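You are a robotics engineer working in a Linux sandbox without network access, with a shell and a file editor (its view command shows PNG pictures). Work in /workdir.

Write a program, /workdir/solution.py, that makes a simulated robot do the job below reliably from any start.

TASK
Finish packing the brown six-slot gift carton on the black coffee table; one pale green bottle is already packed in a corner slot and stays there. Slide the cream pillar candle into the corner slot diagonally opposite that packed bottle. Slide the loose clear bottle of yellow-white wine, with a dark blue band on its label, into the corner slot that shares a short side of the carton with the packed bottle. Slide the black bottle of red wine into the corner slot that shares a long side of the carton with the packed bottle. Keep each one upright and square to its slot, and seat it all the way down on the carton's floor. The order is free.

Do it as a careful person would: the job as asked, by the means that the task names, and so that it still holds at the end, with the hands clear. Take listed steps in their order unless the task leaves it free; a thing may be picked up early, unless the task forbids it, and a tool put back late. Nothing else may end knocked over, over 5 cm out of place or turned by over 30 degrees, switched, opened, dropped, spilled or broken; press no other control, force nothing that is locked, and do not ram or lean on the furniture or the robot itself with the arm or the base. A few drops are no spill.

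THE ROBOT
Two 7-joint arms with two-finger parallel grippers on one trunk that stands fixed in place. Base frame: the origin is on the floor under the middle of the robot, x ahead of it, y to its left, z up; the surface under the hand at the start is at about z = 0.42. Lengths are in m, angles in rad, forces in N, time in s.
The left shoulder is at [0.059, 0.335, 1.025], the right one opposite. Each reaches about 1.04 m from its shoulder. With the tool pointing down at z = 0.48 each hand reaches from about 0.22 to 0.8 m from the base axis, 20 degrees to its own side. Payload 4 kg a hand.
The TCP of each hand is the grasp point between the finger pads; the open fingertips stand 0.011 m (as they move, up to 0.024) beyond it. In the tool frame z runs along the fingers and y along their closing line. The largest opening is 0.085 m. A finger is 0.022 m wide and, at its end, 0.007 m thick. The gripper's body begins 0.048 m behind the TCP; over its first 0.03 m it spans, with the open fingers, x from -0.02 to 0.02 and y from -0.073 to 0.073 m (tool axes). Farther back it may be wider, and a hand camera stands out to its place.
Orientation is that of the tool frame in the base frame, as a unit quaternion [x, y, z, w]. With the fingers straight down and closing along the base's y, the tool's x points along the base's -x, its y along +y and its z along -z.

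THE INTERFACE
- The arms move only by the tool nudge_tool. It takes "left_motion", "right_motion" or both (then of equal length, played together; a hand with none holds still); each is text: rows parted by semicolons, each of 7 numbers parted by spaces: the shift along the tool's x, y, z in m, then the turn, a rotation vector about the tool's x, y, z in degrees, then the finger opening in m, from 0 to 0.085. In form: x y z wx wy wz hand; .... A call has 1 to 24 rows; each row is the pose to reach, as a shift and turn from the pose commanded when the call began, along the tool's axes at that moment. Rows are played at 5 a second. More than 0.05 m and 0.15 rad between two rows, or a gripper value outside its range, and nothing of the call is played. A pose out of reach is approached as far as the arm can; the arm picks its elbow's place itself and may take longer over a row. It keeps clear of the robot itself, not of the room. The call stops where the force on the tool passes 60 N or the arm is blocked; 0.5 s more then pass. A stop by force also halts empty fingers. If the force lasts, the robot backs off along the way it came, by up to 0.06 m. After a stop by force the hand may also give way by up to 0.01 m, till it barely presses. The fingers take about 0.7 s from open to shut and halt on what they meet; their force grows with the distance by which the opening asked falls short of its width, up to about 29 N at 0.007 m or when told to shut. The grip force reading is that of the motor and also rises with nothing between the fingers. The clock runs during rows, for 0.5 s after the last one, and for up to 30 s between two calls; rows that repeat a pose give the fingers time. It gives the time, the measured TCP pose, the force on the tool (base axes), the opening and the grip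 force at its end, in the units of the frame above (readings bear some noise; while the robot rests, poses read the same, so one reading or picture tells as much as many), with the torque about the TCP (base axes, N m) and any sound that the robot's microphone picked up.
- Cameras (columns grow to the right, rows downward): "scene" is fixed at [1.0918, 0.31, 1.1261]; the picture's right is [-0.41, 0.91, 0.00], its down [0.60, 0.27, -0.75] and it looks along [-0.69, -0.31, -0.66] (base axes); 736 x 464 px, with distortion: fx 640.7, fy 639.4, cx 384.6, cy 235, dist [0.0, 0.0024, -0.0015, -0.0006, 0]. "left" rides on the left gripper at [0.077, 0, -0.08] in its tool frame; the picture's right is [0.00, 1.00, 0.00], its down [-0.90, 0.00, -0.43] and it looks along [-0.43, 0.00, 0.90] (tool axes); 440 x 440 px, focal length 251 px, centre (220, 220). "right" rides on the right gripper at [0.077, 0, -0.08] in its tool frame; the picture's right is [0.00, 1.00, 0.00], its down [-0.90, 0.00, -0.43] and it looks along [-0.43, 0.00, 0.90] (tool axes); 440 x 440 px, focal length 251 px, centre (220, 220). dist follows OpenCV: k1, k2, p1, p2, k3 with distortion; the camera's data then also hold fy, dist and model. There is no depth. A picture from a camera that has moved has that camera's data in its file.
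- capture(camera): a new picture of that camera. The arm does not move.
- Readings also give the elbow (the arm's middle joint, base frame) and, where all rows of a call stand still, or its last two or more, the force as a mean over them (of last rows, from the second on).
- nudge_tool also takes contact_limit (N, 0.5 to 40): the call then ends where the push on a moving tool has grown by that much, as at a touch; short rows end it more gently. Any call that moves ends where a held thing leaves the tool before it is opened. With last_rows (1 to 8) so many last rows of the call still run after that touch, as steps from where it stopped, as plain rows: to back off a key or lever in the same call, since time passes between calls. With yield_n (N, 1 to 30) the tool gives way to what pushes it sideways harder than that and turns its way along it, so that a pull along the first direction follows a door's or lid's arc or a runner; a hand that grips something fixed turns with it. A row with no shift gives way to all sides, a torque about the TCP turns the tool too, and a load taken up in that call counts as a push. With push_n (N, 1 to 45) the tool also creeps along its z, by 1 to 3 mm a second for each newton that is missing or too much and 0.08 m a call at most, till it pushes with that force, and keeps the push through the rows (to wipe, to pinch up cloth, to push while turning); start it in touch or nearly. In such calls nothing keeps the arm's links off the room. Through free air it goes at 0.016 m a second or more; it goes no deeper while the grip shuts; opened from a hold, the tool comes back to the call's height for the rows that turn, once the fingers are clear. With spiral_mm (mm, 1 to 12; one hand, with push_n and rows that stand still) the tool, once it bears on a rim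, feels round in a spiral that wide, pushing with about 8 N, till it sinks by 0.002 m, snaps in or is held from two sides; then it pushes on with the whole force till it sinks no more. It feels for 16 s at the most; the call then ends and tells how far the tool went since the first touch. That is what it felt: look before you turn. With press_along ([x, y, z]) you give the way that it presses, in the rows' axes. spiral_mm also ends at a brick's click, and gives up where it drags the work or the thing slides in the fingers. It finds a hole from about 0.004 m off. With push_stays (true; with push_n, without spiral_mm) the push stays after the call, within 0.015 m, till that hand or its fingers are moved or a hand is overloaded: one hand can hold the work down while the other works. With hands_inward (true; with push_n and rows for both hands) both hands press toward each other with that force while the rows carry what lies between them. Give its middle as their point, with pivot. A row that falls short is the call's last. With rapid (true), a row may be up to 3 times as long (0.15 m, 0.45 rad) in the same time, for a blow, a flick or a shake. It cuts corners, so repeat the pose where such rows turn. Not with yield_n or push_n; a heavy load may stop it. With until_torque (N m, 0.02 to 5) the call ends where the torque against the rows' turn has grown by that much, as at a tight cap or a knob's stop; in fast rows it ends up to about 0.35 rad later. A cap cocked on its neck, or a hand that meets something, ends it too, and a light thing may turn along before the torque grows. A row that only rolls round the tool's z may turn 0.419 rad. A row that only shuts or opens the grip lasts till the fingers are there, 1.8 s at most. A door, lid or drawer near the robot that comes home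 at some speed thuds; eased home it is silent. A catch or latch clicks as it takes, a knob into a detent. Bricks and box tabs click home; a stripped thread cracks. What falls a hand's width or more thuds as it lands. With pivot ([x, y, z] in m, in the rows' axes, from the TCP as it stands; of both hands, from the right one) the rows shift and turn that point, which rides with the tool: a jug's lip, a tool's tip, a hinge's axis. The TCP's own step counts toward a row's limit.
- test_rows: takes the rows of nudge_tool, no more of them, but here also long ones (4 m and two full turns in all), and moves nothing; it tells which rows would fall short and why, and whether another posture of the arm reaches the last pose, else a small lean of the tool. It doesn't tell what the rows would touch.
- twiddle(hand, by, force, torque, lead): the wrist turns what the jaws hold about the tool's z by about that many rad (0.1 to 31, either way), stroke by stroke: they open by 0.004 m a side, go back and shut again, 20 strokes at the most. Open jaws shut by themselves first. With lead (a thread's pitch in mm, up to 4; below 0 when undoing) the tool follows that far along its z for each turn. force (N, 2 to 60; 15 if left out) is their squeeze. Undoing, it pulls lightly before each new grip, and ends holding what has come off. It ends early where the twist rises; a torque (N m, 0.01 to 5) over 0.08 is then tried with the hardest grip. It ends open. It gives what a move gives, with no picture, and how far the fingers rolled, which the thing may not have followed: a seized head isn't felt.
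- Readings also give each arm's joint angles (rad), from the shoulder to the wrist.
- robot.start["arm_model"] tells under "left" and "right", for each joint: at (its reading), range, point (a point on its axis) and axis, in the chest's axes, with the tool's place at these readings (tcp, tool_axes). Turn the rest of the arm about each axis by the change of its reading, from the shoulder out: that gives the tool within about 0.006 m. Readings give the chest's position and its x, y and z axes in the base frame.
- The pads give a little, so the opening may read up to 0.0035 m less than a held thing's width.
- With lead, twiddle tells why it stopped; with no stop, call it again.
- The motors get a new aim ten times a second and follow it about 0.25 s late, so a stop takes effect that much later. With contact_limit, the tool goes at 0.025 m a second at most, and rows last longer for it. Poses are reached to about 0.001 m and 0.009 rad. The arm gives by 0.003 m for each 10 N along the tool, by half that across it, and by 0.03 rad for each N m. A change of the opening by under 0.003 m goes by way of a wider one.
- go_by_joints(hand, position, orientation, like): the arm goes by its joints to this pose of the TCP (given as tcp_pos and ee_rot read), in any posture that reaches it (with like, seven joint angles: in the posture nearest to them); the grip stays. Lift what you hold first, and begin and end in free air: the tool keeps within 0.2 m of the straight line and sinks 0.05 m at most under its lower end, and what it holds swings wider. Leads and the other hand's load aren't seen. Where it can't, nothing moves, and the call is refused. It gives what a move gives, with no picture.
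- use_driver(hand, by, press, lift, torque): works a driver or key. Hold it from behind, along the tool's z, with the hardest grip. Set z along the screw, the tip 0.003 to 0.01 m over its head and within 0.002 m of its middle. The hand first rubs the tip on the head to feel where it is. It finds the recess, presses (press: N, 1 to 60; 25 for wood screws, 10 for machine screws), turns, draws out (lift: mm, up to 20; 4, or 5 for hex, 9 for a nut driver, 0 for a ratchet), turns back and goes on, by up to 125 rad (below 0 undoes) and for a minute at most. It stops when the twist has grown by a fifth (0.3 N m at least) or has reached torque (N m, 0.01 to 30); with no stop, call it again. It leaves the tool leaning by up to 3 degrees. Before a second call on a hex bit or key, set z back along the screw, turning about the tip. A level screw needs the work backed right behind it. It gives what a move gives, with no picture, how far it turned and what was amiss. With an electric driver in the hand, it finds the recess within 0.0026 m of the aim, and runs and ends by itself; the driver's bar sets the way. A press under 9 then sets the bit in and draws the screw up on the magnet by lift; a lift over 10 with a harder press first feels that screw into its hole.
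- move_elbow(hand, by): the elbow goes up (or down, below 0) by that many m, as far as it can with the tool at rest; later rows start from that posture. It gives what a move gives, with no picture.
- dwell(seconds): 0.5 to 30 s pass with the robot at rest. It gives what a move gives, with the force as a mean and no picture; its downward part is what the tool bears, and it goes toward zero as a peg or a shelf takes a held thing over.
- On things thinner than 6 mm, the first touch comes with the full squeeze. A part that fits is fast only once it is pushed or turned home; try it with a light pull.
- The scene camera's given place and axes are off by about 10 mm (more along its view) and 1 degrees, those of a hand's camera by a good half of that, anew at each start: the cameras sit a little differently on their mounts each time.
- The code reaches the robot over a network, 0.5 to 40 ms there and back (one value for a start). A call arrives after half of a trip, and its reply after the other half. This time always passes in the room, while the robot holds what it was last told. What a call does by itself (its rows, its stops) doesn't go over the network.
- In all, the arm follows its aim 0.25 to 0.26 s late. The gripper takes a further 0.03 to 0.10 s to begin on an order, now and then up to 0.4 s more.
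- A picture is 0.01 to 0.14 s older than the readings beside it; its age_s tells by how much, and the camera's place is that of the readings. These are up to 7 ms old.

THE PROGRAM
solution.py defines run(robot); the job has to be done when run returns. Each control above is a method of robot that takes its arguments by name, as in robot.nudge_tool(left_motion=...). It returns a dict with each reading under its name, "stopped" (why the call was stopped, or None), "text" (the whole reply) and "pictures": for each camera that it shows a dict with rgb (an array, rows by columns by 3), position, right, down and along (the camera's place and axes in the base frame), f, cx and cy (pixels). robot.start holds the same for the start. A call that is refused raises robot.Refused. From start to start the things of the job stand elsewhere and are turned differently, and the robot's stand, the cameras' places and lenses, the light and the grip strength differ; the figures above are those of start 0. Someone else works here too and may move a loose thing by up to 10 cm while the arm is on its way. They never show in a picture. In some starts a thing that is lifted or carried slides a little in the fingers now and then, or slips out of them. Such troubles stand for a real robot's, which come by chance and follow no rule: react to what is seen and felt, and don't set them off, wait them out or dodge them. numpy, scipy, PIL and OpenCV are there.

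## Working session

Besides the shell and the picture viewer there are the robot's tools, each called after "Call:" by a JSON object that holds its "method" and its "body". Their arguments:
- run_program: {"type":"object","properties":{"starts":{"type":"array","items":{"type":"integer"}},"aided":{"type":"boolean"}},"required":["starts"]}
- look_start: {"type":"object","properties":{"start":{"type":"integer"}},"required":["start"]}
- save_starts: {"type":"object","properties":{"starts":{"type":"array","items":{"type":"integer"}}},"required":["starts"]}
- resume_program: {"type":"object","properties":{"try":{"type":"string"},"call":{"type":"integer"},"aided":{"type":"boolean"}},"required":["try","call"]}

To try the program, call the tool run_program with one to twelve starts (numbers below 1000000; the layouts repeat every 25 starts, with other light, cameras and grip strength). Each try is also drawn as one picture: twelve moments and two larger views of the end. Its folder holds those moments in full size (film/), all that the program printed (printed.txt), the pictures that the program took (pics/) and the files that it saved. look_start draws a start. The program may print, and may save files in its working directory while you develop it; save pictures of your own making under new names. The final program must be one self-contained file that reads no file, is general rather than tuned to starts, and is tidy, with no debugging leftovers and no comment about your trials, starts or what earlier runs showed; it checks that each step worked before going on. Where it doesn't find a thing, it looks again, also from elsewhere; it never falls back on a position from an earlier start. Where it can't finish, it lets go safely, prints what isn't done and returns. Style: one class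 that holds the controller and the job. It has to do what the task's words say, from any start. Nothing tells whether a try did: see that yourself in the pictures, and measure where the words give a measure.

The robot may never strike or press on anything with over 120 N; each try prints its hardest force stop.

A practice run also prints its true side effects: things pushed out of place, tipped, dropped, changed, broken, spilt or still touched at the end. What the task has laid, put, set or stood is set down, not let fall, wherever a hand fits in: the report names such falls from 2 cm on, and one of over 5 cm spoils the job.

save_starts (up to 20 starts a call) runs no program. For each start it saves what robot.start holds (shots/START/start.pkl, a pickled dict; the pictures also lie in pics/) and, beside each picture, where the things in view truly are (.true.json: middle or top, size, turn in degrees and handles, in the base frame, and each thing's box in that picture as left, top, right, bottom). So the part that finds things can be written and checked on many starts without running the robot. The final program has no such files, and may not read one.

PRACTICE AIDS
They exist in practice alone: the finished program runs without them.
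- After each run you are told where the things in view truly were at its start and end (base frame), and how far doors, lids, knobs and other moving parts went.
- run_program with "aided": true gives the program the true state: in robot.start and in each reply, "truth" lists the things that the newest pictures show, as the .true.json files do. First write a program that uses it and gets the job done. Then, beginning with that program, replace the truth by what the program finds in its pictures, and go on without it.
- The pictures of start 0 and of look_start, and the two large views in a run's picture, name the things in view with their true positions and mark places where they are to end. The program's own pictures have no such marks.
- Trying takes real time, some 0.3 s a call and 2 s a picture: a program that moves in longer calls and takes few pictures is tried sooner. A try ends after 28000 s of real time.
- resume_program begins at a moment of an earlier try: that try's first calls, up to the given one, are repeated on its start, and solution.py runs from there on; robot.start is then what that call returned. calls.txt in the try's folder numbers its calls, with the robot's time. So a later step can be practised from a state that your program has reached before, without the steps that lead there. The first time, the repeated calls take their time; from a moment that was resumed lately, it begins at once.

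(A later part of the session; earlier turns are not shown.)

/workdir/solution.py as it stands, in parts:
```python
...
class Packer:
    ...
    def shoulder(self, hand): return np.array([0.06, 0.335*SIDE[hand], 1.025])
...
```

View /tmp/s.png

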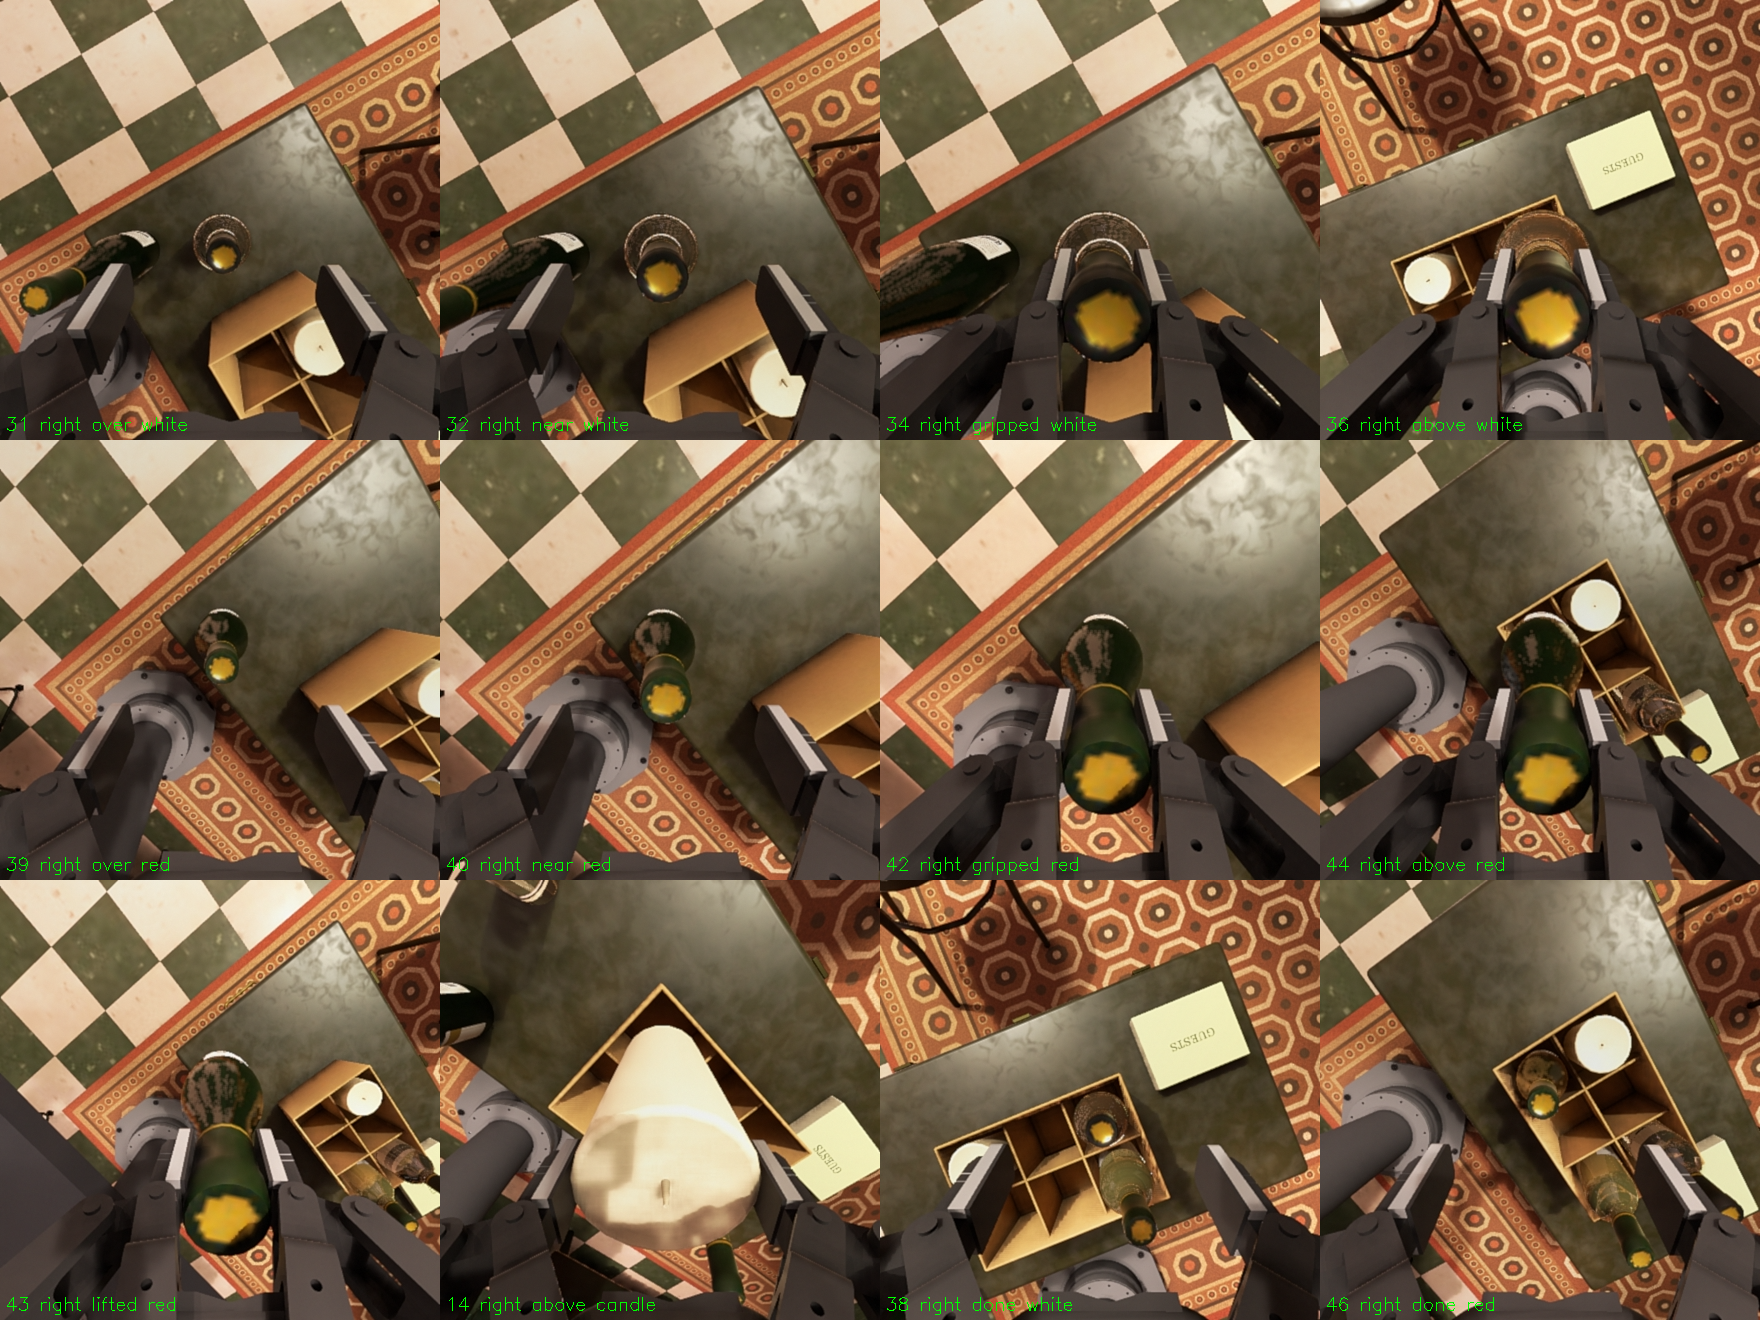

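```bash
cd /workdir && cat > dev/p0_head.py <<'E'
"""Pack a pillar candle and two wine bottles into the free corner slots of a six-slot carton.

A hand's state is (x, y, z, heading, tilt): the place of the TCP, the compass direction of the
tool's x axis, and how far the fingers lean that way from straight down. The closing line stays
level, so an upright thing stays upright while only the heading changes.
"""
from itertools import permutations

import cv2
import numpy as np
from scipy import ndimage
from scipy.optimize import least_squares
from scipy.spatial.transform import Rotation

# The things: outline as (height, radius) pairs, mass, and how far under the top the TCP grips.
OUTLINE = {
    "candle": np.array([[0, 0.038], [0.175, 0.038]]),
    "white": np.array([[0, 0.0375], [0.19, 0.0375], [0.21, 0.03], [0.23, 0.016], [0.296, 0.015]]),
    "red": np.array([[0, 0.04], [0.13, 0.04], [0.18, 0.03], [0.23, 0.016], [0.291, 0.015]]),
}
OUTLINE["packed"] = OUTLINE["white"]
MASS = {"candle": 0.7, "white": 1.25, "red": 1.3}
GRIP_DEPTH = {"candle": 0.018, "white": 0.027, "red": 0.027}
TITLE = {"candle": "pillar candle", "white": "white wine bottle", "red": "red wine bottle"}

# The carton, in its own frame: first axis along the long side.
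TABLE_Z = 0.42
FLOOR_Z, DIVIDER_Z, RIM_Z = TABLE_Z + 0.004, TABLE_Z + 0.136, TABLE_Z + 0.16
CARTON_HALF = np.array([0.147, 0.099])
CORNER_SLOT = np.array([0.096, 0.048])
WALL, DIVIDER = 0.004, 0.003
# Each thing's corner, as a mirror image of the packed bottle's corner.
MIRROR = {"packed": (1, 1), "candle": (-1, -1), "white": (1, -1), "red": (-1, 1)}

# The robot.
SIDE = {"left": 1, "right": -1}
UPPER_ARM, FOREARM, HAND = 0.42, 0.314, 0.31
OPEN = 0.085
SAFE_MOMENT = 3.48          # kg m about the shoulder that the arm lifts without sagging
ELBOW_OUT_MOMENT = 4.0      # the same if the elbow may be swung out first
TRAVEL_Z = TABLE_Z + 0.5    # the empty hand passes over everything at this height
LIFT = 0.335                # a thing lifted this far passes over everything
FAST, CARRY, SLOW, CREEP = 0.22, 0.16, 0.025, 0.01      # m/s
TILTS = np.radians(np.arange(-20, 61, 10))
SWINGS = np.radians(np.arange(-120, 121, 10))
# Balls (x, y, z, radius) in the tool frame that cover the open hand, its camera and the wrist.
HAND_BALLS = np.array(
    [(0, side * y, z, r) for side in (-1, 1) for y, z, r in (
        (0.047, 0.002, 0.011), (0.047, -0.01, 0.011), (0.047, -0.022, 0.011),
        (0.053, -0.036, 0.016), (0.055, -0.055, 0.02), (0.055, -0.075, 0.02), (0.04, -0.1, 0.026))]
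    + [(0, 0, -0.095, 0.04), (0, 0, -0.125, 0.042), (0.07, 0, -0.09, 0.03),
       (0.055, 0.02, -0.165, 0.025), (0.055, -0.02, -0.165, 0.025)]
    + [(0, 0, z, 0.048) for z in (-0.16, -0.2, -0.24, -0.28, -0.32)])


# ---------------------------------------------------------------- geometry

def wrap(angle):
    return (angle + np.pi) % (2 * np.pi) - np.pi


def norm(vectors):
    return np.linalg.norm(vectors, axis=-1)


def turned(xy, angle):
    c, s = np.cos(angle), np.sin(angle)
    return np.asarray(xy) @ np.array([[c, s], [-s, c]])


def at_height(xy, z):
    xy = np.asarray(xy)
    return np.concatenate([xy, np.broadcast_to(z, xy.shape[:-1])[..., None]], axis=-1)


def height(name):
    return OUTLINE[name][-1, 0]


def tool_axes(heading, tilt):
    """Rotation matrices whose columns are the tool's axes."""
    heading, tilt = np.broadcast_arrays(heading, tilt)
    c, s = np.cos(heading), np.sin(heading)
    x = np.stack([np.cos(tilt) * c, np.cos(tilt) * s, np.sin(tilt)], axis=-1)
    z = np.stack([np.sin(tilt) * c, np.sin(tilt) * s, -np.cos(tilt)], axis=-1)
    return np.stack([x, np.cross(z, x), z], axis=-1)


def shoulder_moment(elbow, wrist, tcp, load):
    """Moment of arm and load (kg m) on the lifting joint; places count from the shoulder."""
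    way = elbow[..., :2] / norm(elbow[..., :2])[..., None]
    return ((1.98 * elbow + 2.0 * wrist + (1.134 + load) * tcp)[..., :2] * way).sum(axis=-1)


def raised_elbow(wrist):
    """Highest place of the elbow for this place of the wrist, both counted from the shoulder."""
    reach, flat = np.minimum(norm(wrist), UPPER_ARM + FOREARM), norm(wrist[..., :2])
    cosine = (reach ** 2 + UPPER_ARM ** 2 - FOREARM ** 2) / (2 * reach * UPPER_ARM)
    rise = np.arctan2(wrist[..., 2], flat) + np.arccos(np.clip(cosine, -1, 1))
    return UPPER_ARM * at_height(wrist[..., :2] * (np.cos(rise) / flat)[..., None], np.sin(rise))


def distance_to_thing(points, name, xy):
    levels = np.linspace(0, height(name), 16)
    radii = np.interp(levels, *OUTLINE[name].T)
    outside = np.maximum(norm(points[..., :2] - xy)[..., None] - radii, 0)
    return np.hypot(outside, points[..., 2:] - FLOOR_Z - levels).min(axis=-1)


def distance_to_carton(points, carton):
    outside = np.abs(turned(points[..., :2] - carton[:2], -carton[2])) - CARTON_HALF
    return np.hypot(norm(np.maximum(outside, 0)), np.maximum(points[..., 2] - RIM_Z, 0))

E
cat > dev/p2_control.py <<'E'

class Packer:
    """The controller and the job. A step that cannot go on raises RuntimeError."""

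    def __init__(self, robot):
        self.robot = robot
        self.reading = robot.start
        self.shoulder, self.aim, self.heading = {}, {}, {}
        for hand in SIDE:
            model = robot.start["arm_model"][hand]
            self.shoulder[hand] = np.add(robot.start["chest position"], model["point"][1])
            self.aim[hand] = self.pose(hand)
            # The heading is counted without wrapping, so that it mirrors the last joint's range.
            self.heading[hand] = (self.azimuth(hand, self.aim[hand][0])
                                  + np.sign(model["axis"][6][2]) * model["at"][6])
        self.opening = {hand: OPEN for hand in SIDE}
        self.held = {hand: None for hand in SIDE}
        self.mount = {camera: np.zeros(6) for camera in ("scene", *SIDE)}
        self.carton = None      # x, y, direction of the long side
        self.corner = None      # signs of the packed bottle's corner in the carton's frame
        self.loose = {}         # where the things that still stand on the table are
        self.table = []         # points known to lie on the table top
        self.barred = set()     # (thing, hand, tilt) that turned out not to work

    # ------------------------------------------------------------ motion

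    def pose(self, hand):
        return (np.array(self.reading[f"{hand}_tcp_pos"]),
                Rotation.from_quat(self.reading[f"{hand}_ee_rot"]).as_matrix())

    def state(self, hand):
        place, axes = self.pose(hand)
        heading = np.arctan2(axes[0, 1], -axes[1, 1])
        heading = self.heading[hand] + wrap(heading - self.heading[hand])
        return np.array([*place, heading, np.arctan2(axes[2, 0], -axes[2, 2])])

    def azimuth(self, hand, xy):
        return np.arctan2(xy[1] - self.shoulder[hand][1], xy[0] - self.shoulder[hand][0])

    def within_reach(self, hand, xy, reach):
        way = np.asarray(xy) - self.shoulder[hand][:2]
        return self.shoulder[hand][:2] + way * min(1, reach / norm(way))

    def rows(self, hand, states):
        place, axes = self.aim[hand]
        rows = []
        for state in states:
            turn = Rotation.from_matrix(axes.T @ tool_axes(*state[3:])).as_rotvec(degrees=True)
            row = [*axes.T @ (state[:3] - place), *turn, self.opening[hand]]
            rows.append(" ".join(f"{value:.5f}" for value in row))
        return "; ".join(rows)

    def play(self, paths, **options):
        """Play one call of states for each hand; tell why it was stopped, or None."""
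        motions = {f"{hand}_motion": self.rows(hand, path) for hand, path in paths.items()}
        self.reading = self.robot.nudge_tool(**motions, **options)
        stopped = self.reading["stopped"]
        for hand, path in paths.items():
            # Rows count from the commanded pose, which is estimated from aim and reading.
            place, axes = self.pose(hand)
            shift = path[-1][:3] - place
            turn = Rotation.from_matrix(tool_axes(*path[-1][3:]) @ axes.T).as_rotvec()
            if not stopped and (norm(shift) > 0.02 or norm(turn) > 0.06):
                stopped = f"the {hand} hand fell short"
            trust = 0 if stopped else 0.6
            self.aim[hand] = (place + trust * shift,
                              Rotation.from_rotvec(trust * turn).as_matrix() @ axes)
            self.heading[hand] = path[len(path) // 2][3]
            self.heading[hand] = self.state(hand)[3]
        return stopped

    def glide(self, goals, speed, **options):
        """Move hands straight to their goal states; tell why they were stopped, or None."""
        starts = {hand: self.state(hand) for hand in goals}
        ways = {hand: np.asarray(goals[hand], float) - starts[hand] for hand in goals}
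        steps = max(max(norm(way[:3]) * 5 / speed, norm(way[3:]) / 0.125, 0.5)
                    for way in ways.values())
        ramp = 1 if speed <= SLOW else 4
        calls = int(np.ceil(steps / (24 - ramp)))
        count = int(np.ceil(steps / calls)) + ramp - 1
        pace = np.minimum(np.minimum(np.arange(1, count + 1), np.arange(count, 0, -1)), ramp)
        share = (np.cumsum(pace) / pace.sum())[:, None]
        for call in range(calls):
            paths = {hand: starts[hand] + (call + share) / calls * ways[hand] for hand in goals}
            stopped = self.play(paths, **options)
            if stopped:
                return stopped
        return None

    def move(self, goals, speed=FAST):
        stopped = self.glide(goals, speed)
        if stopped:
            raise RuntimeError(stopped)

    def feel(self, hand, goal, speed=SLOW, limit=4):
        """Move gently; tell whether the hand met something on the way."""
        return self.glide({hand: goal}, speed, contact_limit=limit) is not None

    def rise(self, hand, z, speed=FAST):
        state = self.state(hand)
        if state[2] < z - 0.005:
            self.move({hand: [*state[:2], z, *state[3:]]}, speed)

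    def set_fingers(self, hand, opening):
        self.opening[hand] = opening
        self.reading = self.robot.nudge_tool(**{f"{hand}_motion": f"0 0 0 0 0 0 {opening}"})

    def wrench(self, hand):
        """Force and torque on the resting tool."""
        self.reading = self.robot.dwell(seconds=0.5)
        return (np.array(self.reading[f"{hand}_mean force"]),
                np.array(self.reading[f"{hand}_wrist_torque"]))

    def upright_state(self, hand, xy):
        """A state at travel height near xy, with the fingers down and the wrist at ease."""
        return np.array([*self.within_reach(hand, xy, 0.6), TRAVEL_Z, self.azimuth(hand, xy), 0])

    def straighten(self, hand):
        """Bring the empty hand up, and its wrist into the posture that the plans assume."""
        self.rise(hand, TRAVEL_Z - 0.06)
        state = self.state(hand)
        goal = self.upright_state(hand, state[:2])
        stuck = state[4] > 0.4 and self.glide({hand: goal}, FAST)
        joints = self.reading[f"{hand}_joint angles"]
        if stuck or max(abs(joints[2]), abs(joints[4])) > 1.5:
            self.reading = self.robot.go_by_joints(
                hand=hand, position=goal[:3].tolist(),
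                orientation=Rotation.from_matrix(tool_axes(*goal[3:])).as_quat().tolist(),
                like=[float(-SIDE[hand] * goal[3]), 0.7, 0, 1.2, 0, 1.2, 0])
            self.aim[hand], self.heading[hand] = self.pose(hand), goal[3]

    def parking(self, hand):
        return np.array([0.42, 0.58 * SIDE[hand], TRAVEL_Z + 0.06, 0, 0])

    def park(self, hand):
        if norm(self.state(hand)[:3] - self.parking(hand)[:3]) > 0.03:
            self.straighten(hand)
            self.move({hand: self.parking(hand)})

    def travel(self, hand, goal):
        """Take the empty hand over everything to a high goal, with the other one out of its way."""
        for other in SIDE.keys() - {hand}:
            self.park(other)
        way = goal - self.state(hand)
        if norm(way[:2]) > 0.12 or norm(way[3:]) > 0.4:
            self.straighten(hand)
            if goal[4] > 0.4:   # turning while leaning far would flip the wrist
                self.move({hand: self.upright_state(hand, goal[:2])})
        self.rise(hand, TRAVEL_Z - 0.06)
        self.move({hand: goal})

    def ease_shoulder(self, hand, load):
        """Swing the elbow out until the shoulder can lift the load at this reach."""
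        for _ in range(6):
            place, axes = self.pose(hand)
            elbow = np.array(self.reading[f"{hand}_elbow"])
            arm = np.array([elbow, place - HAND * axes[:, 2], place]) - self.shoulder[hand]
            if shoulder_moment(*arm, load) < SAFE_MOMENT or elbow[2] < TABLE_Z + 0.5:
                return
            self.reading = self.robot.move_elbow(hand=hand, by=-0.04)

E
cat > dev/p4_plan.py <<'E'
    # ------------------------------------------------------------ planning

    def slot(self, name, outward=0.0):
        """Middle of the thing's slot, shifted by outward toward both of its outer walls."""
        local = self.corner * MIRROR[name] * (CORNER_SLOT + outward)
        return self.carton[:2] + turned(local, self.carton[2])

    def grips(self, hand, name, xy, others, purpose):
        """For each tilt, the cost and heading of the best way to hold the thing standing at xy."""
        azimuth = self.azimuth(hand, xy)
        swing = SWINGS
        if purpose == "insert" and name == "candle":    # the fingers go into the slot's corners
            swing = wrap(self.carton[2] + np.pi / 4 * np.array([1, 3, 5, 7]) - azimuth)
        axes = tool_axes(azimuth + swing, TILTS[:, None])
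        tcp = np.array([*xy, TABLE_Z + height(name) - GRIP_DEPTH[name]])

        balls = tcp + HAND_BALLS[:, :3] @ np.swapaxes(axes, -1, -2)
        gaps = [distance_to_thing(balls, other, place) for other, place in others.items()]
        if purpose != "insert":
            gaps.append(distance_to_carton(balls, self.carton))
        room = (np.min(gaps, axis=0) - HAND_BALLS[:, 3]).min(axis=-1)
        cost = 0.15 * swing ** 2 + 0.4 * np.abs(TILTS[:, None]) + 60 * np.maximum(0.04 - room, 0)
        fine = (room > 0.008) & (np.abs(swing) < 2.2)

        across = np.array([-np.sin(azimuth), np.cos(azimuth), 0])
        fingers = axes[..., 2]
        for lift in (0, LIFT):
            point = tcp + [0, 0, lift] - self.shoulder[hand]
            wrist = point - HAND * fingers
            elbow = raised_elbow(wrist)
            moment = shoulder_moment(elbow, wrist, point, MASS[name])
            bend = np.cross((wrist - elbow) / FOREARM, fingers) @ across
            skew = np.abs(fingers @ across)
            fine &= (norm(wrist) > 0.3) & (norm(wrist) < 0.715)
            fine &= skew < 0.25 + np.maximum(bend, -0.5 * bend)
            fine &= moment < (ELBOW_OUT_MOMENT if purpose == "pick" else SAFE_MOMENT)
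            fine &= wrist[..., 2] + self.shoulder[hand][2] > TABLE_Z + 0.38
            cost += (20 * np.maximum(norm(wrist) - 0.68, 0) + 0.5 * np.maximum(0.3 - bend, 0)
                     + 4 * np.maximum(moment - SAFE_MOMENT + 0.15, 0) + 4 * (moment > SAFE_MOMENT))
        cost[~fine] = np.inf
        cost[[(name, hand, tilt) in self.barred for tilt in TILTS]] = np.inf
        return cost.min(axis=1), azimuth + swing[cost.argmin(axis=1)]

    def best_leg(self, name, source, spot, others):
        """The best single carry from source to a spot on the table, or with None to the slot."""
        target, purpose = (self.slot(name), "insert") if spot is None else (spot, "stand")
        legs = []
        for hand in SIDE:
            first, pick = self.grips(hand, name, source, others, "pick")
            second, place = self.grips(hand, name, target, others, purpose)
            i = np.argmin(first + second)
            legs.append(dict(cost=first[i] + second[i], name=name, hand=hand, tilt=TILTS[i],
                             pick=pick[i], place=place[i], spot=spot))
        return min(legs, key=lambda leg: leg["cost"])

    def free_spots(self, others):
        """A few (cost, place) on the table where a thing can stand within reach of both hands."""
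        hull = cv2.convexHull(np.float32(self.table))
        low, high = np.min(self.table, axis=0), np.max(self.table, axis=0)
        grid = np.mgrid[low[0]:high[0]:0.01, low[1]:high[1]:0.01].reshape(2, -1).T
        inside = np.array([cv2.pointPolygonTest(hull, tuple(xy), True) for xy in grid])
        room = np.min([distance_to_carton(at_height(grid, TABLE_Z), self.carton)]
                      + [norm(grid - xy) - 0.04 for xy in others.values()], axis=0) - 0.04
        reach = np.max([norm(grid - self.shoulder[hand][:2]) for hand in SIDE], axis=0)
        cost = (20 * np.maximum(0.06 - room, 0) + 15 * np.maximum(0.1 - inside, 0)
                + 10 * np.maximum(reach - 0.62, 0))
        cost[(inside < 0.04) | (room < 0.015)] = np.inf
        spots = []
        while len(spots) < 3 and np.isfinite(cost.min()):
            spots.append((cost.min(), grid[cost.argmin()]))
            cost[norm(grid - spots[-1][1]) < 0.05] = np.inf
        return spots

    def route(self, name, packed):
        """Cost and first leg of the thing's way to its slot once the named things are packed.

        Where no one grip serves at both ends, the thing is stood on the table in between.
        """
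        others = {other: self.loose[other] if other in self.loose.keys() - packed
                  else self.slot(other) for other in OUTLINE if other != name}
        direct = self.best_leg(name, self.loose[name], None, others)
        routes = [(direct["cost"], direct)]
        detour = 2.5
        if direct["cost"] > detour:
            for cost, spot in self.free_spots(others):
                first = self.best_leg(name, self.loose[name], spot, others)
                second = self.best_leg(name, spot, None, others)
                routes.append((detour + cost + first["cost"] + second["cost"], first))
        return min(routes, key=lambda route: route[0])

    def next_leg(self, names):
        """First leg of the best order in which to pack these things, or None."""
        routes, best = {}, (np.inf, None)
        for order in permutations(names):
            steps = [(name, frozenset(order[:i])) for i, name in enumerate(order)]
            routes.update({step: self.route(*step) for step in steps if step not in routes})
            total = sum(min(routes[step][0], 100) for step in steps)
            if np.isfinite(routes[steps[0]][0]) and total < best[0] - 1e-6:
                best = (total, routes[steps[0]][1])
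        return best[1]

E
cat > dev/p5_job.py <<'E'
    # ------------------------------------------------------------ handling

    def check_grip(self, hand):
        name = self.held[hand]["name"]
        if abs(self.reading[f"{hand}_finger_gap"] - 2 * OUTLINE[name][-1, 1]) > 0.007:
            raise RuntimeError(f"the {TITLE[name]} is not in the fingers")

    def holding_state(self, hand, xy, foot_z, heading):
        """The state that puts the held thing's foot at this place."""
        held = self.held[hand]
        return np.array([*xy - turned(held["offset"], heading), foot_z + held["hang"],
                         heading, held["tilt"]])

    def pick(self, leg):
        """Grip the thing near its top and lift it; tell False if it has been moved meanwhile."""
        name, hand, posture = leg["name"], leg["hand"], (leg["pick"], leg["tilt"])
        top = TABLE_Z + height(name)
        grip_z, near_z = top - GRIP_DEPTH[name], top + 0.04
        self.travel(hand, np.array([*self.loose[name], TRAVEL_Z, *posture]))
        if not self.unchanged(hand, name):
            return False

        xy = self.loose[name]
        target = self.slot(name) if leg["spot"] is None else leg["spot"]
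        way = np.array([[*xy, z, *posture] for z in (grip_z, grip_z + LIFT)]
                       + [[*target, z, leg["place"], leg["tilt"]] for z in (grip_z + LIFT, grip_z)])
        answer = self.robot.test_rows(**{f"{hand}_motion": self.rows(hand, way)})["text"]
        if "fall short" in answer:
            self.barred.add((name, hand, leg["tilt"]))
            return False

        self.move({hand: [*xy, max(near_z, TABLE_Z + 0.3), *posture]})
        if near_z < TABLE_Z + 0.3 and self.feel(hand, [*xy, near_z, *posture]):
            raise RuntimeError(f"the hand met something over the {TITLE[name]}")
        self.ease_shoulder(hand, MASS[name])
        xy = self.pinpoint(hand, name, xy, TABLE_Z, 0.015)
        if norm(xy - self.state(hand)[:2]) > 0.002:
            self.move({hand: [*xy, near_z, *posture]}, SLOW)
        if self.feel(hand, [*xy, grip_z, *posture]):
            raise RuntimeError(f"the fingers met something beside the {TITLE[name]}")
        xy = self.pinpoint(hand, name, xy, TABLE_Z, 0.006)

        self.set_fingers(hand, 0)
        state = self.state(hand)
        # The fingers centre the thing along their closing line, but not across it.
        self.held[hand] = dict(name=name, hang=state[2] - TABLE_Z, tilt=state[4], source=state,
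                               offset=turned(xy - state[:2], -state[3]) * [1, 0])
        self.check_grip(hand)
        self.rise(hand, grip_z + 0.05, 0.06)
        self.check_grip(hand)
        self.rise(hand, grip_z + LIFT, CARRY)
        self.check_grip(hand)
        if -self.reading[f"{hand}_force"][2] < 0.5 * 9.81 * MASS[name]:
            raise RuntimeError(f"the hand does not bear the {TITLE[name]}")
        return True

    def enter_slot(self, hand, heading):
        """Lower the held thing's foot past rim and dividers, moving off any edge that it meets."""
        name, hang = self.held[hand]["name"], self.held[hand]["hang"]
        shift = np.zeros(2)
        self.move({hand: self.holding_state(hand, self.slot(name, -0.002), RIM_Z + 0.04, heading)},
                  CARRY)
        for _ in range(6):
            self.check_grip(hand)
            free_force, free_torque = self.wrench(hand)
            # The dividers are lower than the walls: keep off the walls first, then off them.
            stages = ((-0.002, RIM_Z - 0.003), (0.001, RIM_Z - 0.01), (0.001, DIVIDER_Z - 0.015))
            if not any(self.feel(hand, self.holding_state(hand, self.slot(name, outward) + shift,
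                                                          z, heading), 0.02, 3)
                       for outward, z in stages):
                return shift
            self.check_grip(hand)
            touch = self.state(hand)
            self.glide({hand: touch - [0, 0, 0.002, 0, 0]}, CREEP)
            force, torque = self.wrench(hand)
            force, torque = force - free_force, torque - free_torque
            edge = np.array([-torque[1], torque[0]]) - hang * force[:2]
            step = -0.004 * edge / max(norm(edge), 0.05)
            shift = shift + step
            self.move({hand: touch + [0, 0, 0.01, 0, 0]}, SLOW)
            self.move({hand: touch + [*step, 0.01, 0, 0]}, SLOW)
        raise RuntimeError(f"the {TITLE[name]} does not go into its slot")

    def set_down(self, hand, xy, floor_z, heading):
        """Lower the held thing till the floor bears it, then let go and draw the hand up."""
        name = self.held[hand]["name"]
        seat = self.holding_state(hand, xy, floor_z, heading)
        weight = 9.81 * MASS[name]
        self.feel(hand, seat + [0, 0, 0.02, 0, 0])
        for _ in range(4):
            self.feel(hand, seat - [0, 0, 0.012, 0, 0], CREEP, 0.6 * weight)
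            self.check_grip(hand)
            self.glide({hand: self.state(hand) - [0, 0, 0.0015, 0, 0]}, CREEP)
            borne = self.wrench(hand)[0][2] > -0.7 * weight
            # A thing that has slid in the fingers lands early, but by less than the grip is deep.
            if borne and self.state(hand)[2] < seat[2] + GRIP_DEPTH[name] + 0.01:
                return self.let_go(hand)
        raise RuntimeError(f"the {TITLE[name]} does not come to rest")

    def let_go(self, hand):
        self.set_fingers(hand, OPEN)
        self.held[hand] = None
        if self.state(hand)[2] < TABLE_Z + 0.33:
            self.rise(hand, self.state(hand)[2] + 0.05, 0.06)
        self.rise(hand, TRAVEL_Z - 0.06)

    def stand(self, hand, xy, heading):
        """Stand the held thing on the table."""
        over = self.holding_state(hand, xy, TABLE_Z + LIFT, heading)
        if norm(over[:2] - self.state(hand)[:2]) > 0.01:
            self.rise(hand, over[2], CARRY)
            self.move({hand: over}, CARRY)
        low = self.holding_state(hand, xy, RIM_Z + 0.06, heading)
        if self.state(hand)[2] > low[2]:
            self.move({hand: low}, CARRY)
        self.set_down(hand, xy, TABLE_Z, heading)

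    def insert(self, hand, heading):
        """Slide the held thing into its slot, down to the carton's floor."""
        name = self.held[hand]["name"]
        for _ in range(3):
            slot = self.slot(name)
            self.move({hand: self.holding_state(hand, slot, TABLE_Z + LIFT, heading)}, CARRY)
            self.check_grip(hand)
            turn = self.carton[2]
            self.follow_carton([self.look(hand), self.look("scene")])
            heading += self.carton[2] - turn
            if norm(self.slot(name) - slot) < 0.006:
                shift = self.enter_slot(hand, heading)
                return self.set_down(hand, self.slot(name) + shift, FLOOR_Z, heading)
        raise RuntimeError("the carton does not stay in its place")

    def carry(self, leg):
        name, hand = leg["name"], leg["hand"]
        if not self.pick(leg):
            return
        if leg["spot"] is None:
            self.insert(hand, leg["place"])
            del self.loose[name]
            self.pinpoint(hand, name, self.slot(name), FLOOR_Z, 0.015)
        else:
            self.stand(hand, leg["spot"], leg["place"])
            self.loose[name] = leg["spot"]
            self.pinpoint(hand, name, leg["spot"], TABLE_Z, 0.015)

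    def free_hands(self):
        """Put what a hand still holds back on the table, and bring both hands up, open."""
        for hand in SIDE:
            held = self.held[hand]
            if held and self.reading[f"{hand}_finger_gap"] > 0.015:
                state, source = self.state(hand), held["source"]
                if state[2] > source[2] + 0.05:
                    state = source
                if self.state(hand)[2] > source[2] + 0.004:
                    self.stand(hand, state[:2] + turned(held["offset"], state[3]), state[3])
            if self.opening[hand] < OPEN or self.state(hand)[2] < TRAVEL_Z - 0.1:
                self.let_go(hand)

    # ------------------------------------------------------------ the job

    def pack(self):
        self.survey(self.calibrate())
        tries = dict.fromkeys(MASS, 0)
        while True:
            names = [name for name in MASS if name in self.loose and tries[name] < 12]
            leg = self.next_leg(names) if names else None
            if leg is None:
                return
            tries[leg["name"]] += 1
            try:
                self.carry(leg)
            except (RuntimeError, self.robot.Refused) as trouble:
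                print(f"Trouble with the {TITLE[leg['name']]}: {trouble}")
                self.free_hands()
                self.survey([self.look(leg["hand"]), self.look("scene")])

    def run(self):
        try:
            self.pack()
        except (RuntimeError, self.robot.Refused) as trouble:
            print(f"Giving up: {trouble}")
        for hand in SIDE:
            self.park(hand)
        print("Not packed:", list(self.loose))


def run(robot):
    Packer(robot).run()
E
cat > dev/p3_aided.py <<'E'
    def truth(self, r):
        for t in r.get('truth', []):
            if 'centre' not in t: continue
            n = t['name']; c = np.array(t['centre'][:2])
            k = {'party carton': 'carton', 'pillar candle': 'candle', 'red wine bottle': 'red', 'white wine bottle': 'white'}.get(n)
            if k is None: continue
            if k == 'white' and abs(t['yaw'] - 90) < 2 and abs(t['foot_top_z'][0] - 0.424) < 0.0015 and ('packed' not in self.T or norm(self.T['packed'] - c) < 0.09): k = 'packed'
            self.T[k] = c
    T = {}
    def look(self, camera):
        r = self.robot.capture(camera=camera)
        self.truth(r)
    def follow_carton(self, views):
        self.carton = np.array([*self.T['carton'], np.pi / 2])
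    def lookouts(self, ahead=0.0):
        return {hand: [0.55 + ahead, 0.16 * side, TABLE_Z + 0.66, -side * np.pi / 2, 0] for hand, side in SIDE.items()}
    def calibrate(self):
        self.truth(self.robot.start)
        self.move({hand: self.state(hand) * [1, 1, 0, 1, 1] + [0, 0, TABLE_Z + 0.4, 0, 0] for hand in SIDE})
        self.move(self.lookouts())
        self.follow_carton([self.look(c) for c in self.mount])
        for hand, other in (("right", "left"), ("left", "right")):
            xy = self.within_reach(hand, self.carton[:2], 0.66)
            for swing in (1.7, 0, -1.7):
                self.move({hand: [*xy, RIM_Z + 0.29, self.azimuth(hand, xy) - SIDE[hand] * swing, 0], other: self.parking(other)})
                self.look(hand)
    def survey(self, views):
        self.corner = np.sign(turned(self.T['packed'] - self.carton[:2], -self.carton[2]))
        self.loose = {n: self.T[n] for n in MASS if norm(self.T[n] - self.slot(n)) > 0.02}
        ring = np.array([[np.cos(a), np.sin(a)] for a in np.arange(8) * np.pi / 4]) * 0.04
        for xy in self.loose.values(): self.table += list(xy + ring)
        self.table += list(self.carton[:2] + turned(CARTON_HALF * [[1, 1], [1, -1], [-1, 1], [-1, -1]], self.carton[2]))
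    def unchanged(self, hand, name):
        self.look(hand); self.look('scene')
        old = dict(self.loose); self.survey([])
        return all(norm(old[n] - self.loose[n]) < 0.012 for n in old)
    def pinpoint(self, hand, name, xy, z, tol):
        self.look(hand)
        if norm(self.T[name] - xy) > tol: raise RuntimeError('not where expected')
        return self.T[name]

E
cat > dev/p9_debug.py <<'E'


import pickle, inspect, time
class Spy:
    def __init__(self, robot):
        self.r = robot; self.start = robot.start; self.Refused = robot.Refused; self.log = []; self.n = 0; self.packer = None; self.lines = []
        self.seen = {}
    def note(self, *a):
        self.lines.append(' '.join(str(x) for x in a))
    def __getattr__(self, name):
        f = getattr(self.r, name)
        def call(**kw):
            self.n += 1
            if self.n > 650: raise SystemExit('too many calls')
            st = [s.function for s in inspect.stack(0)[1:9] if s.function not in ('play', 'glide', 'move', 'look', 'run', 'pack', '<module>', 'carry', '<genexpr>') and not s.function.startswith('_')]
            r = f(**kw)
            tag = '<'.join(st[:3])
            if name == 'capture':
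                c = kw['camera']; pic = dict(r['pictures'][c]); pic['rgb'] = cv2.imencode('.png', pic['rgb'])[1]
                p = self.packer
                self.log.append(dict(n=self.n, tag=tag, cam=c, pic=pic, truth=r.get('truth'), reading={k: v for k, v in p.reading.items() if k not in ('pictures', 'truth')}, held=dict(p.held), leg=getattr(p, 'leg', None), loose=dict(p.loose), carton=p.carton, mount={k: v.copy() for k, v in p.mount.items()}))
                self.note(self.n, 'capture', c, tag)
            elif name == 'test_rows':
                self.note(self.n, 'test', r['text'])
            else:
                hands = [h for h in SIDE if h + '_motion' in kw or kw.get('hand') == h] or [h for h in SIDE if self.packer.held[h]]
                for h in hands:
                    R = Rotation.from_quat(r[h + '_ee_rot']).as_matrix()
                    extra = [l for l in r['text'].split('\n') if not l.startswith(('left', 'right', 'chest', 'time', 'stop'))]
                    self.note(self.n, 't%.1f' % r['time_s'], h[0].upper(), tag, r[h + '_tcp_pos'], 'h%.0f t%.1f r%.1f' % tuple(np.degrees([np.arctan2(R[0, 1], -R[1, 1]), np.arctan2(R[2, 0], -R[2, 2]), R[2, 1]])), 'F', r.get(h + '_mean force', r[h + '_force']), 'T', r[h + '_wrist_torque'], 'g', r[h + '_finger_gap'], 'q', np.round(r[h + '_joint angles'], 1).tolist(), (r['stopped'] or '')[:70], *extra)
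                    held = self.packer.held[h]
                    for t in r.get('truth', []) if held else []:
                        if t['name'] == TITLE[held['name']] and norm(np.array(t['centre'][:2]) - r[h + '_tcp_pos'][:2]) < 0.06:
                            self.note('        true', t['centre'], 'tilt', t['tilt'], 'foot', t['foot_top_z'][0], 'slid %.0f' % (1000 * (r[h + '_tcp_pos'][2] - held['hang'] - t['foot_top_z'][0])))
            return r
        return call

class Debug(Packer):
    def carry(self, leg):
        self.leg = leg
        s = 'LEG %s %s tilt %.0f pick %.0f place %.0f cost %.2f from %s spot %s' % (leg['name'], leg['hand'], *np.degrees([leg['tilt'], leg['pick'], leg['place']]), leg['cost'], np.round(self.loose[leg['name']], 4), None if leg['spot'] is None else np.round(leg['spot'], 3))
        self.robot.note(s, {k: np.round(v, 4).tolist() for k, v in self.loose.items()}, np.round(self.carton, 4))
        return super().carry(leg)

_print = print
def run(robot):
    global print
    spy = Spy(robot)
    def print(*a):
        spy.note('PRINT', *a)
    spy.packer = Debug(spy)
    try:
        spy.packer.run()
    finally:
        pickle.dump(dict(log=spy.log, start={k: v for k, v in robot.start.items() if k != 'pictures'}), open('log.pkl', 'wb'))
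        open('trace.txt', 'w').write('\n'.join(spy.lines) + '\n')
        _print(' | '.join(l[6:70] if l.startswith('PRINT') else ' '.join(l.split()[1:5]) for l in spy.lines if l.startswith(('PRINT', 'LEG')))[-700:])
E
cat dev/p0_head.py dev/p2_control.py dev/p3_aided.py dev/p4_plan.py dev/p5_job.py dev/p9_debug.py > solution.py
cat > dev/plantest.py <<'E'
import sys; sys.path.insert(0,'/workdir')
import solution as S, pickle, json, numpy as np, time
for s in [0,1,3,4,5,6,7,8,9,10,11,12,13,14]:
    class R: start=pickle.load(open(f'/workdir/shots/{s}/start.pkl','rb'))
    R.start['truth']=json.load(open(f'/workdir/shots/{s}/pics/000_scene.true.json'))['things']
    p=S.Packer(R); p.T={}; p.truth(R.start); p.follow_carton([]); p.survey([])
    out=[]; t=time.time()
    while p.loose:
        leg=p.next_leg([n for n in S.MASS if n in p.loose])
        if leg is None: out.append('NONE'); break
        out.append('%s %s t%.0f c%.1f %s'%(leg['name'],leg['hand'][0],np.degrees(leg['tilt']),leg['cost'],'' if leg['spot'] is None else np.round(leg['spot'],2)))
        if leg['spot'] is None: del p.loose[leg['name']]
        else: p.loose[leg['name']]=leg['spot']
    print(s,'%.1fs'%(time.time()-t),' | '.join(out))
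E
python3 dev/plantest.py
```

```text
0 1.1s candle l t10 c0.5  | red l t0 c0.3  | white l t20 c1.0 [0.43 0.11] | white r t10 c0.5 
1 1.1s candle r t10 c0.4  | red r t20 c0.7  | white l t20 c0.5 [0.51 0.09] | white r t10 c0.2 
3 1.1s candle l t0 c0.0  | red l t0 c0.1  | white l t30 c1.4 [0.46 0.18] | white r t20 c0.7 
4 1.1s candle l t10 c0.6  | red r t0 c0.1  | white l t50 c6.8 [0.44 0.12] | white r t0 c0.0 
5 1.1s candle r t20 c0.4  | white l t30 c1.3 [0.55 0.06] | white r t10 c0.4  | red l t20 c0.8 
6 0.3s white l t30 c2.3  | candle l t0 c0.1  | red l t0 c0.0 
7 0.3s candle l t0 c0.2  | white l t30 c2.1  | red l t-10 c0.2 
8 1.1s candle r t10 c0.3  | red l t0 c0.0  | white l t20 c0.7 [0.46 0.15] | white r t10 c0.3 
9 1.1s candle l t0 c0.1  | white l t30 c1.1 [0.4  0.09] | white r t10 c0.1  | red l t0 c0.0 
10 1.1s candle l t0 c0.0  | red r t0 c0.0  | white l t0 c0.0 [0.37 0.1 ] | white r t0 c0.0 
11 1.1s candle r t10 c0.2  | white r t50 c13.6 [0.58 0.04] | white r t20 c0.5  | red l t40 c1.6 
12 0.9s candle l t0 c0.0  | white l t10 c0.3 [0.46 0.09] | white r t0 c0.0  | red r t0 c0.0 
13 0.8s candle l t0 c0.0  | white l t40 c3.1  | red l t0 c0.1 
14 0.9s candle r t10 c0.2  | white l t30 c1.1 [0.55 0.03] | white r t10 c0.1  | red r t0 c0.0 
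```

Call:
{"method": "run_program", "body": {"starts": [11,4,13], "aided": true}}

```text
start 11: the program ran to its end; ended at 259 s after 135 calls; force stops 0; side effects: none; picture: runs/007_start11/film.png
truly, at the start (base frame, m): pillar candle middle [0.567, 0.1, 0.507], turned 160.0 degrees; white wine bottle middle [0.862, -0.135, 0.568], turned 95.0 degrees; red wine bottle middle [0.685, 0.13, 0.565], turned 4.0 degrees; white wine bottle middle [0.592, -0.31, 0.572], turned 90.0 degrees; party carton middle [0.64, -0.214, 0.5], turned 90.0 degrees
truly, at the end (base frame, m): pillar candle middle [0.687, -0.117, 0.511], turned 145.0 degrees; white wine bottle middle [0.687, -0.31, 0.572], turned 133.0 degrees; red wine bottle middle [0.593, -0.117, 0.569], turned 12.0 degrees
candle right tilt 10 | white right tilt 50 | white right tilt 20 | red left tilt 40 | Not packed: []

start 4: the program ran to its end; ended at 237 s after 128 calls; force stops 0; side effects: none; picture: runs/007_start4/film.png
truly, at the start (base frame, m): pillar candle middle [0.674, 0.12, 0.507], turned 95.0 degrees; white wine bottle middle [0.782, 0.113, 0.568], turned -145.0 degrees; red wine bottle middle [0.386, 0.159, 0.565], turned 2.0 degrees; white wine bottle middle [0.542, -0.208, 0.572], turned 90.0 degrees; party carton middle [0.59, -0.112, 0.5], turned 90.0 degrees; guest book middle [0.71, -0.427, 0.437], turned 90.0 degrees
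truly, at the end (base frame, m): pillar candle middle [0.638, -0.016, 0.511], turned 106.0 degrees; white wine bottle middle [0.638, -0.209, 0.572], turned 55.0 degrees; red wine bottle middle [0.542, -0.016, 0.569], turned -23.0 degrees
candle left tilt 10 | red right tilt 0 | white left tilt 50 | white right tilt 0 | Not packed: []

start 13: the program ran to its end; ended at 177 s after 105 calls; force stops 0; side effects: none; picture: runs/007_start13/film.png
truly, at the start (base frame, m): pillar candle middle [0.609, 0.323, 0.507], turned 46.0 degrees; white wine bottle middle [0.719, 0.177, 0.568], turned 110.0 degrees; red wine bottle middle [0.354, 0.146, 0.565], turned -80.0 degrees; white wine bottle middle [0.492, -0.123, 0.572], turned 90.0 degrees; party carton middle [0.54, -0.027, 0.5], turned 90.0 degrees; guest book middle [0.66, -0.342, 0.437], turned 90.0 degrees
truly, at the end (base frame, m): pillar candle middle [0.589, 0.069, 0.511], turned 0.0 degrees; white wine bottle middle [0.588, -0.123, 0.572], turned 83.0 degrees; red wine bottle middle [0.492, 0.069, 0.569], turned -79.0 degrees
candle left tilt 0 | white left tilt 40 | red left tilt 0 | Not packed: []
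```

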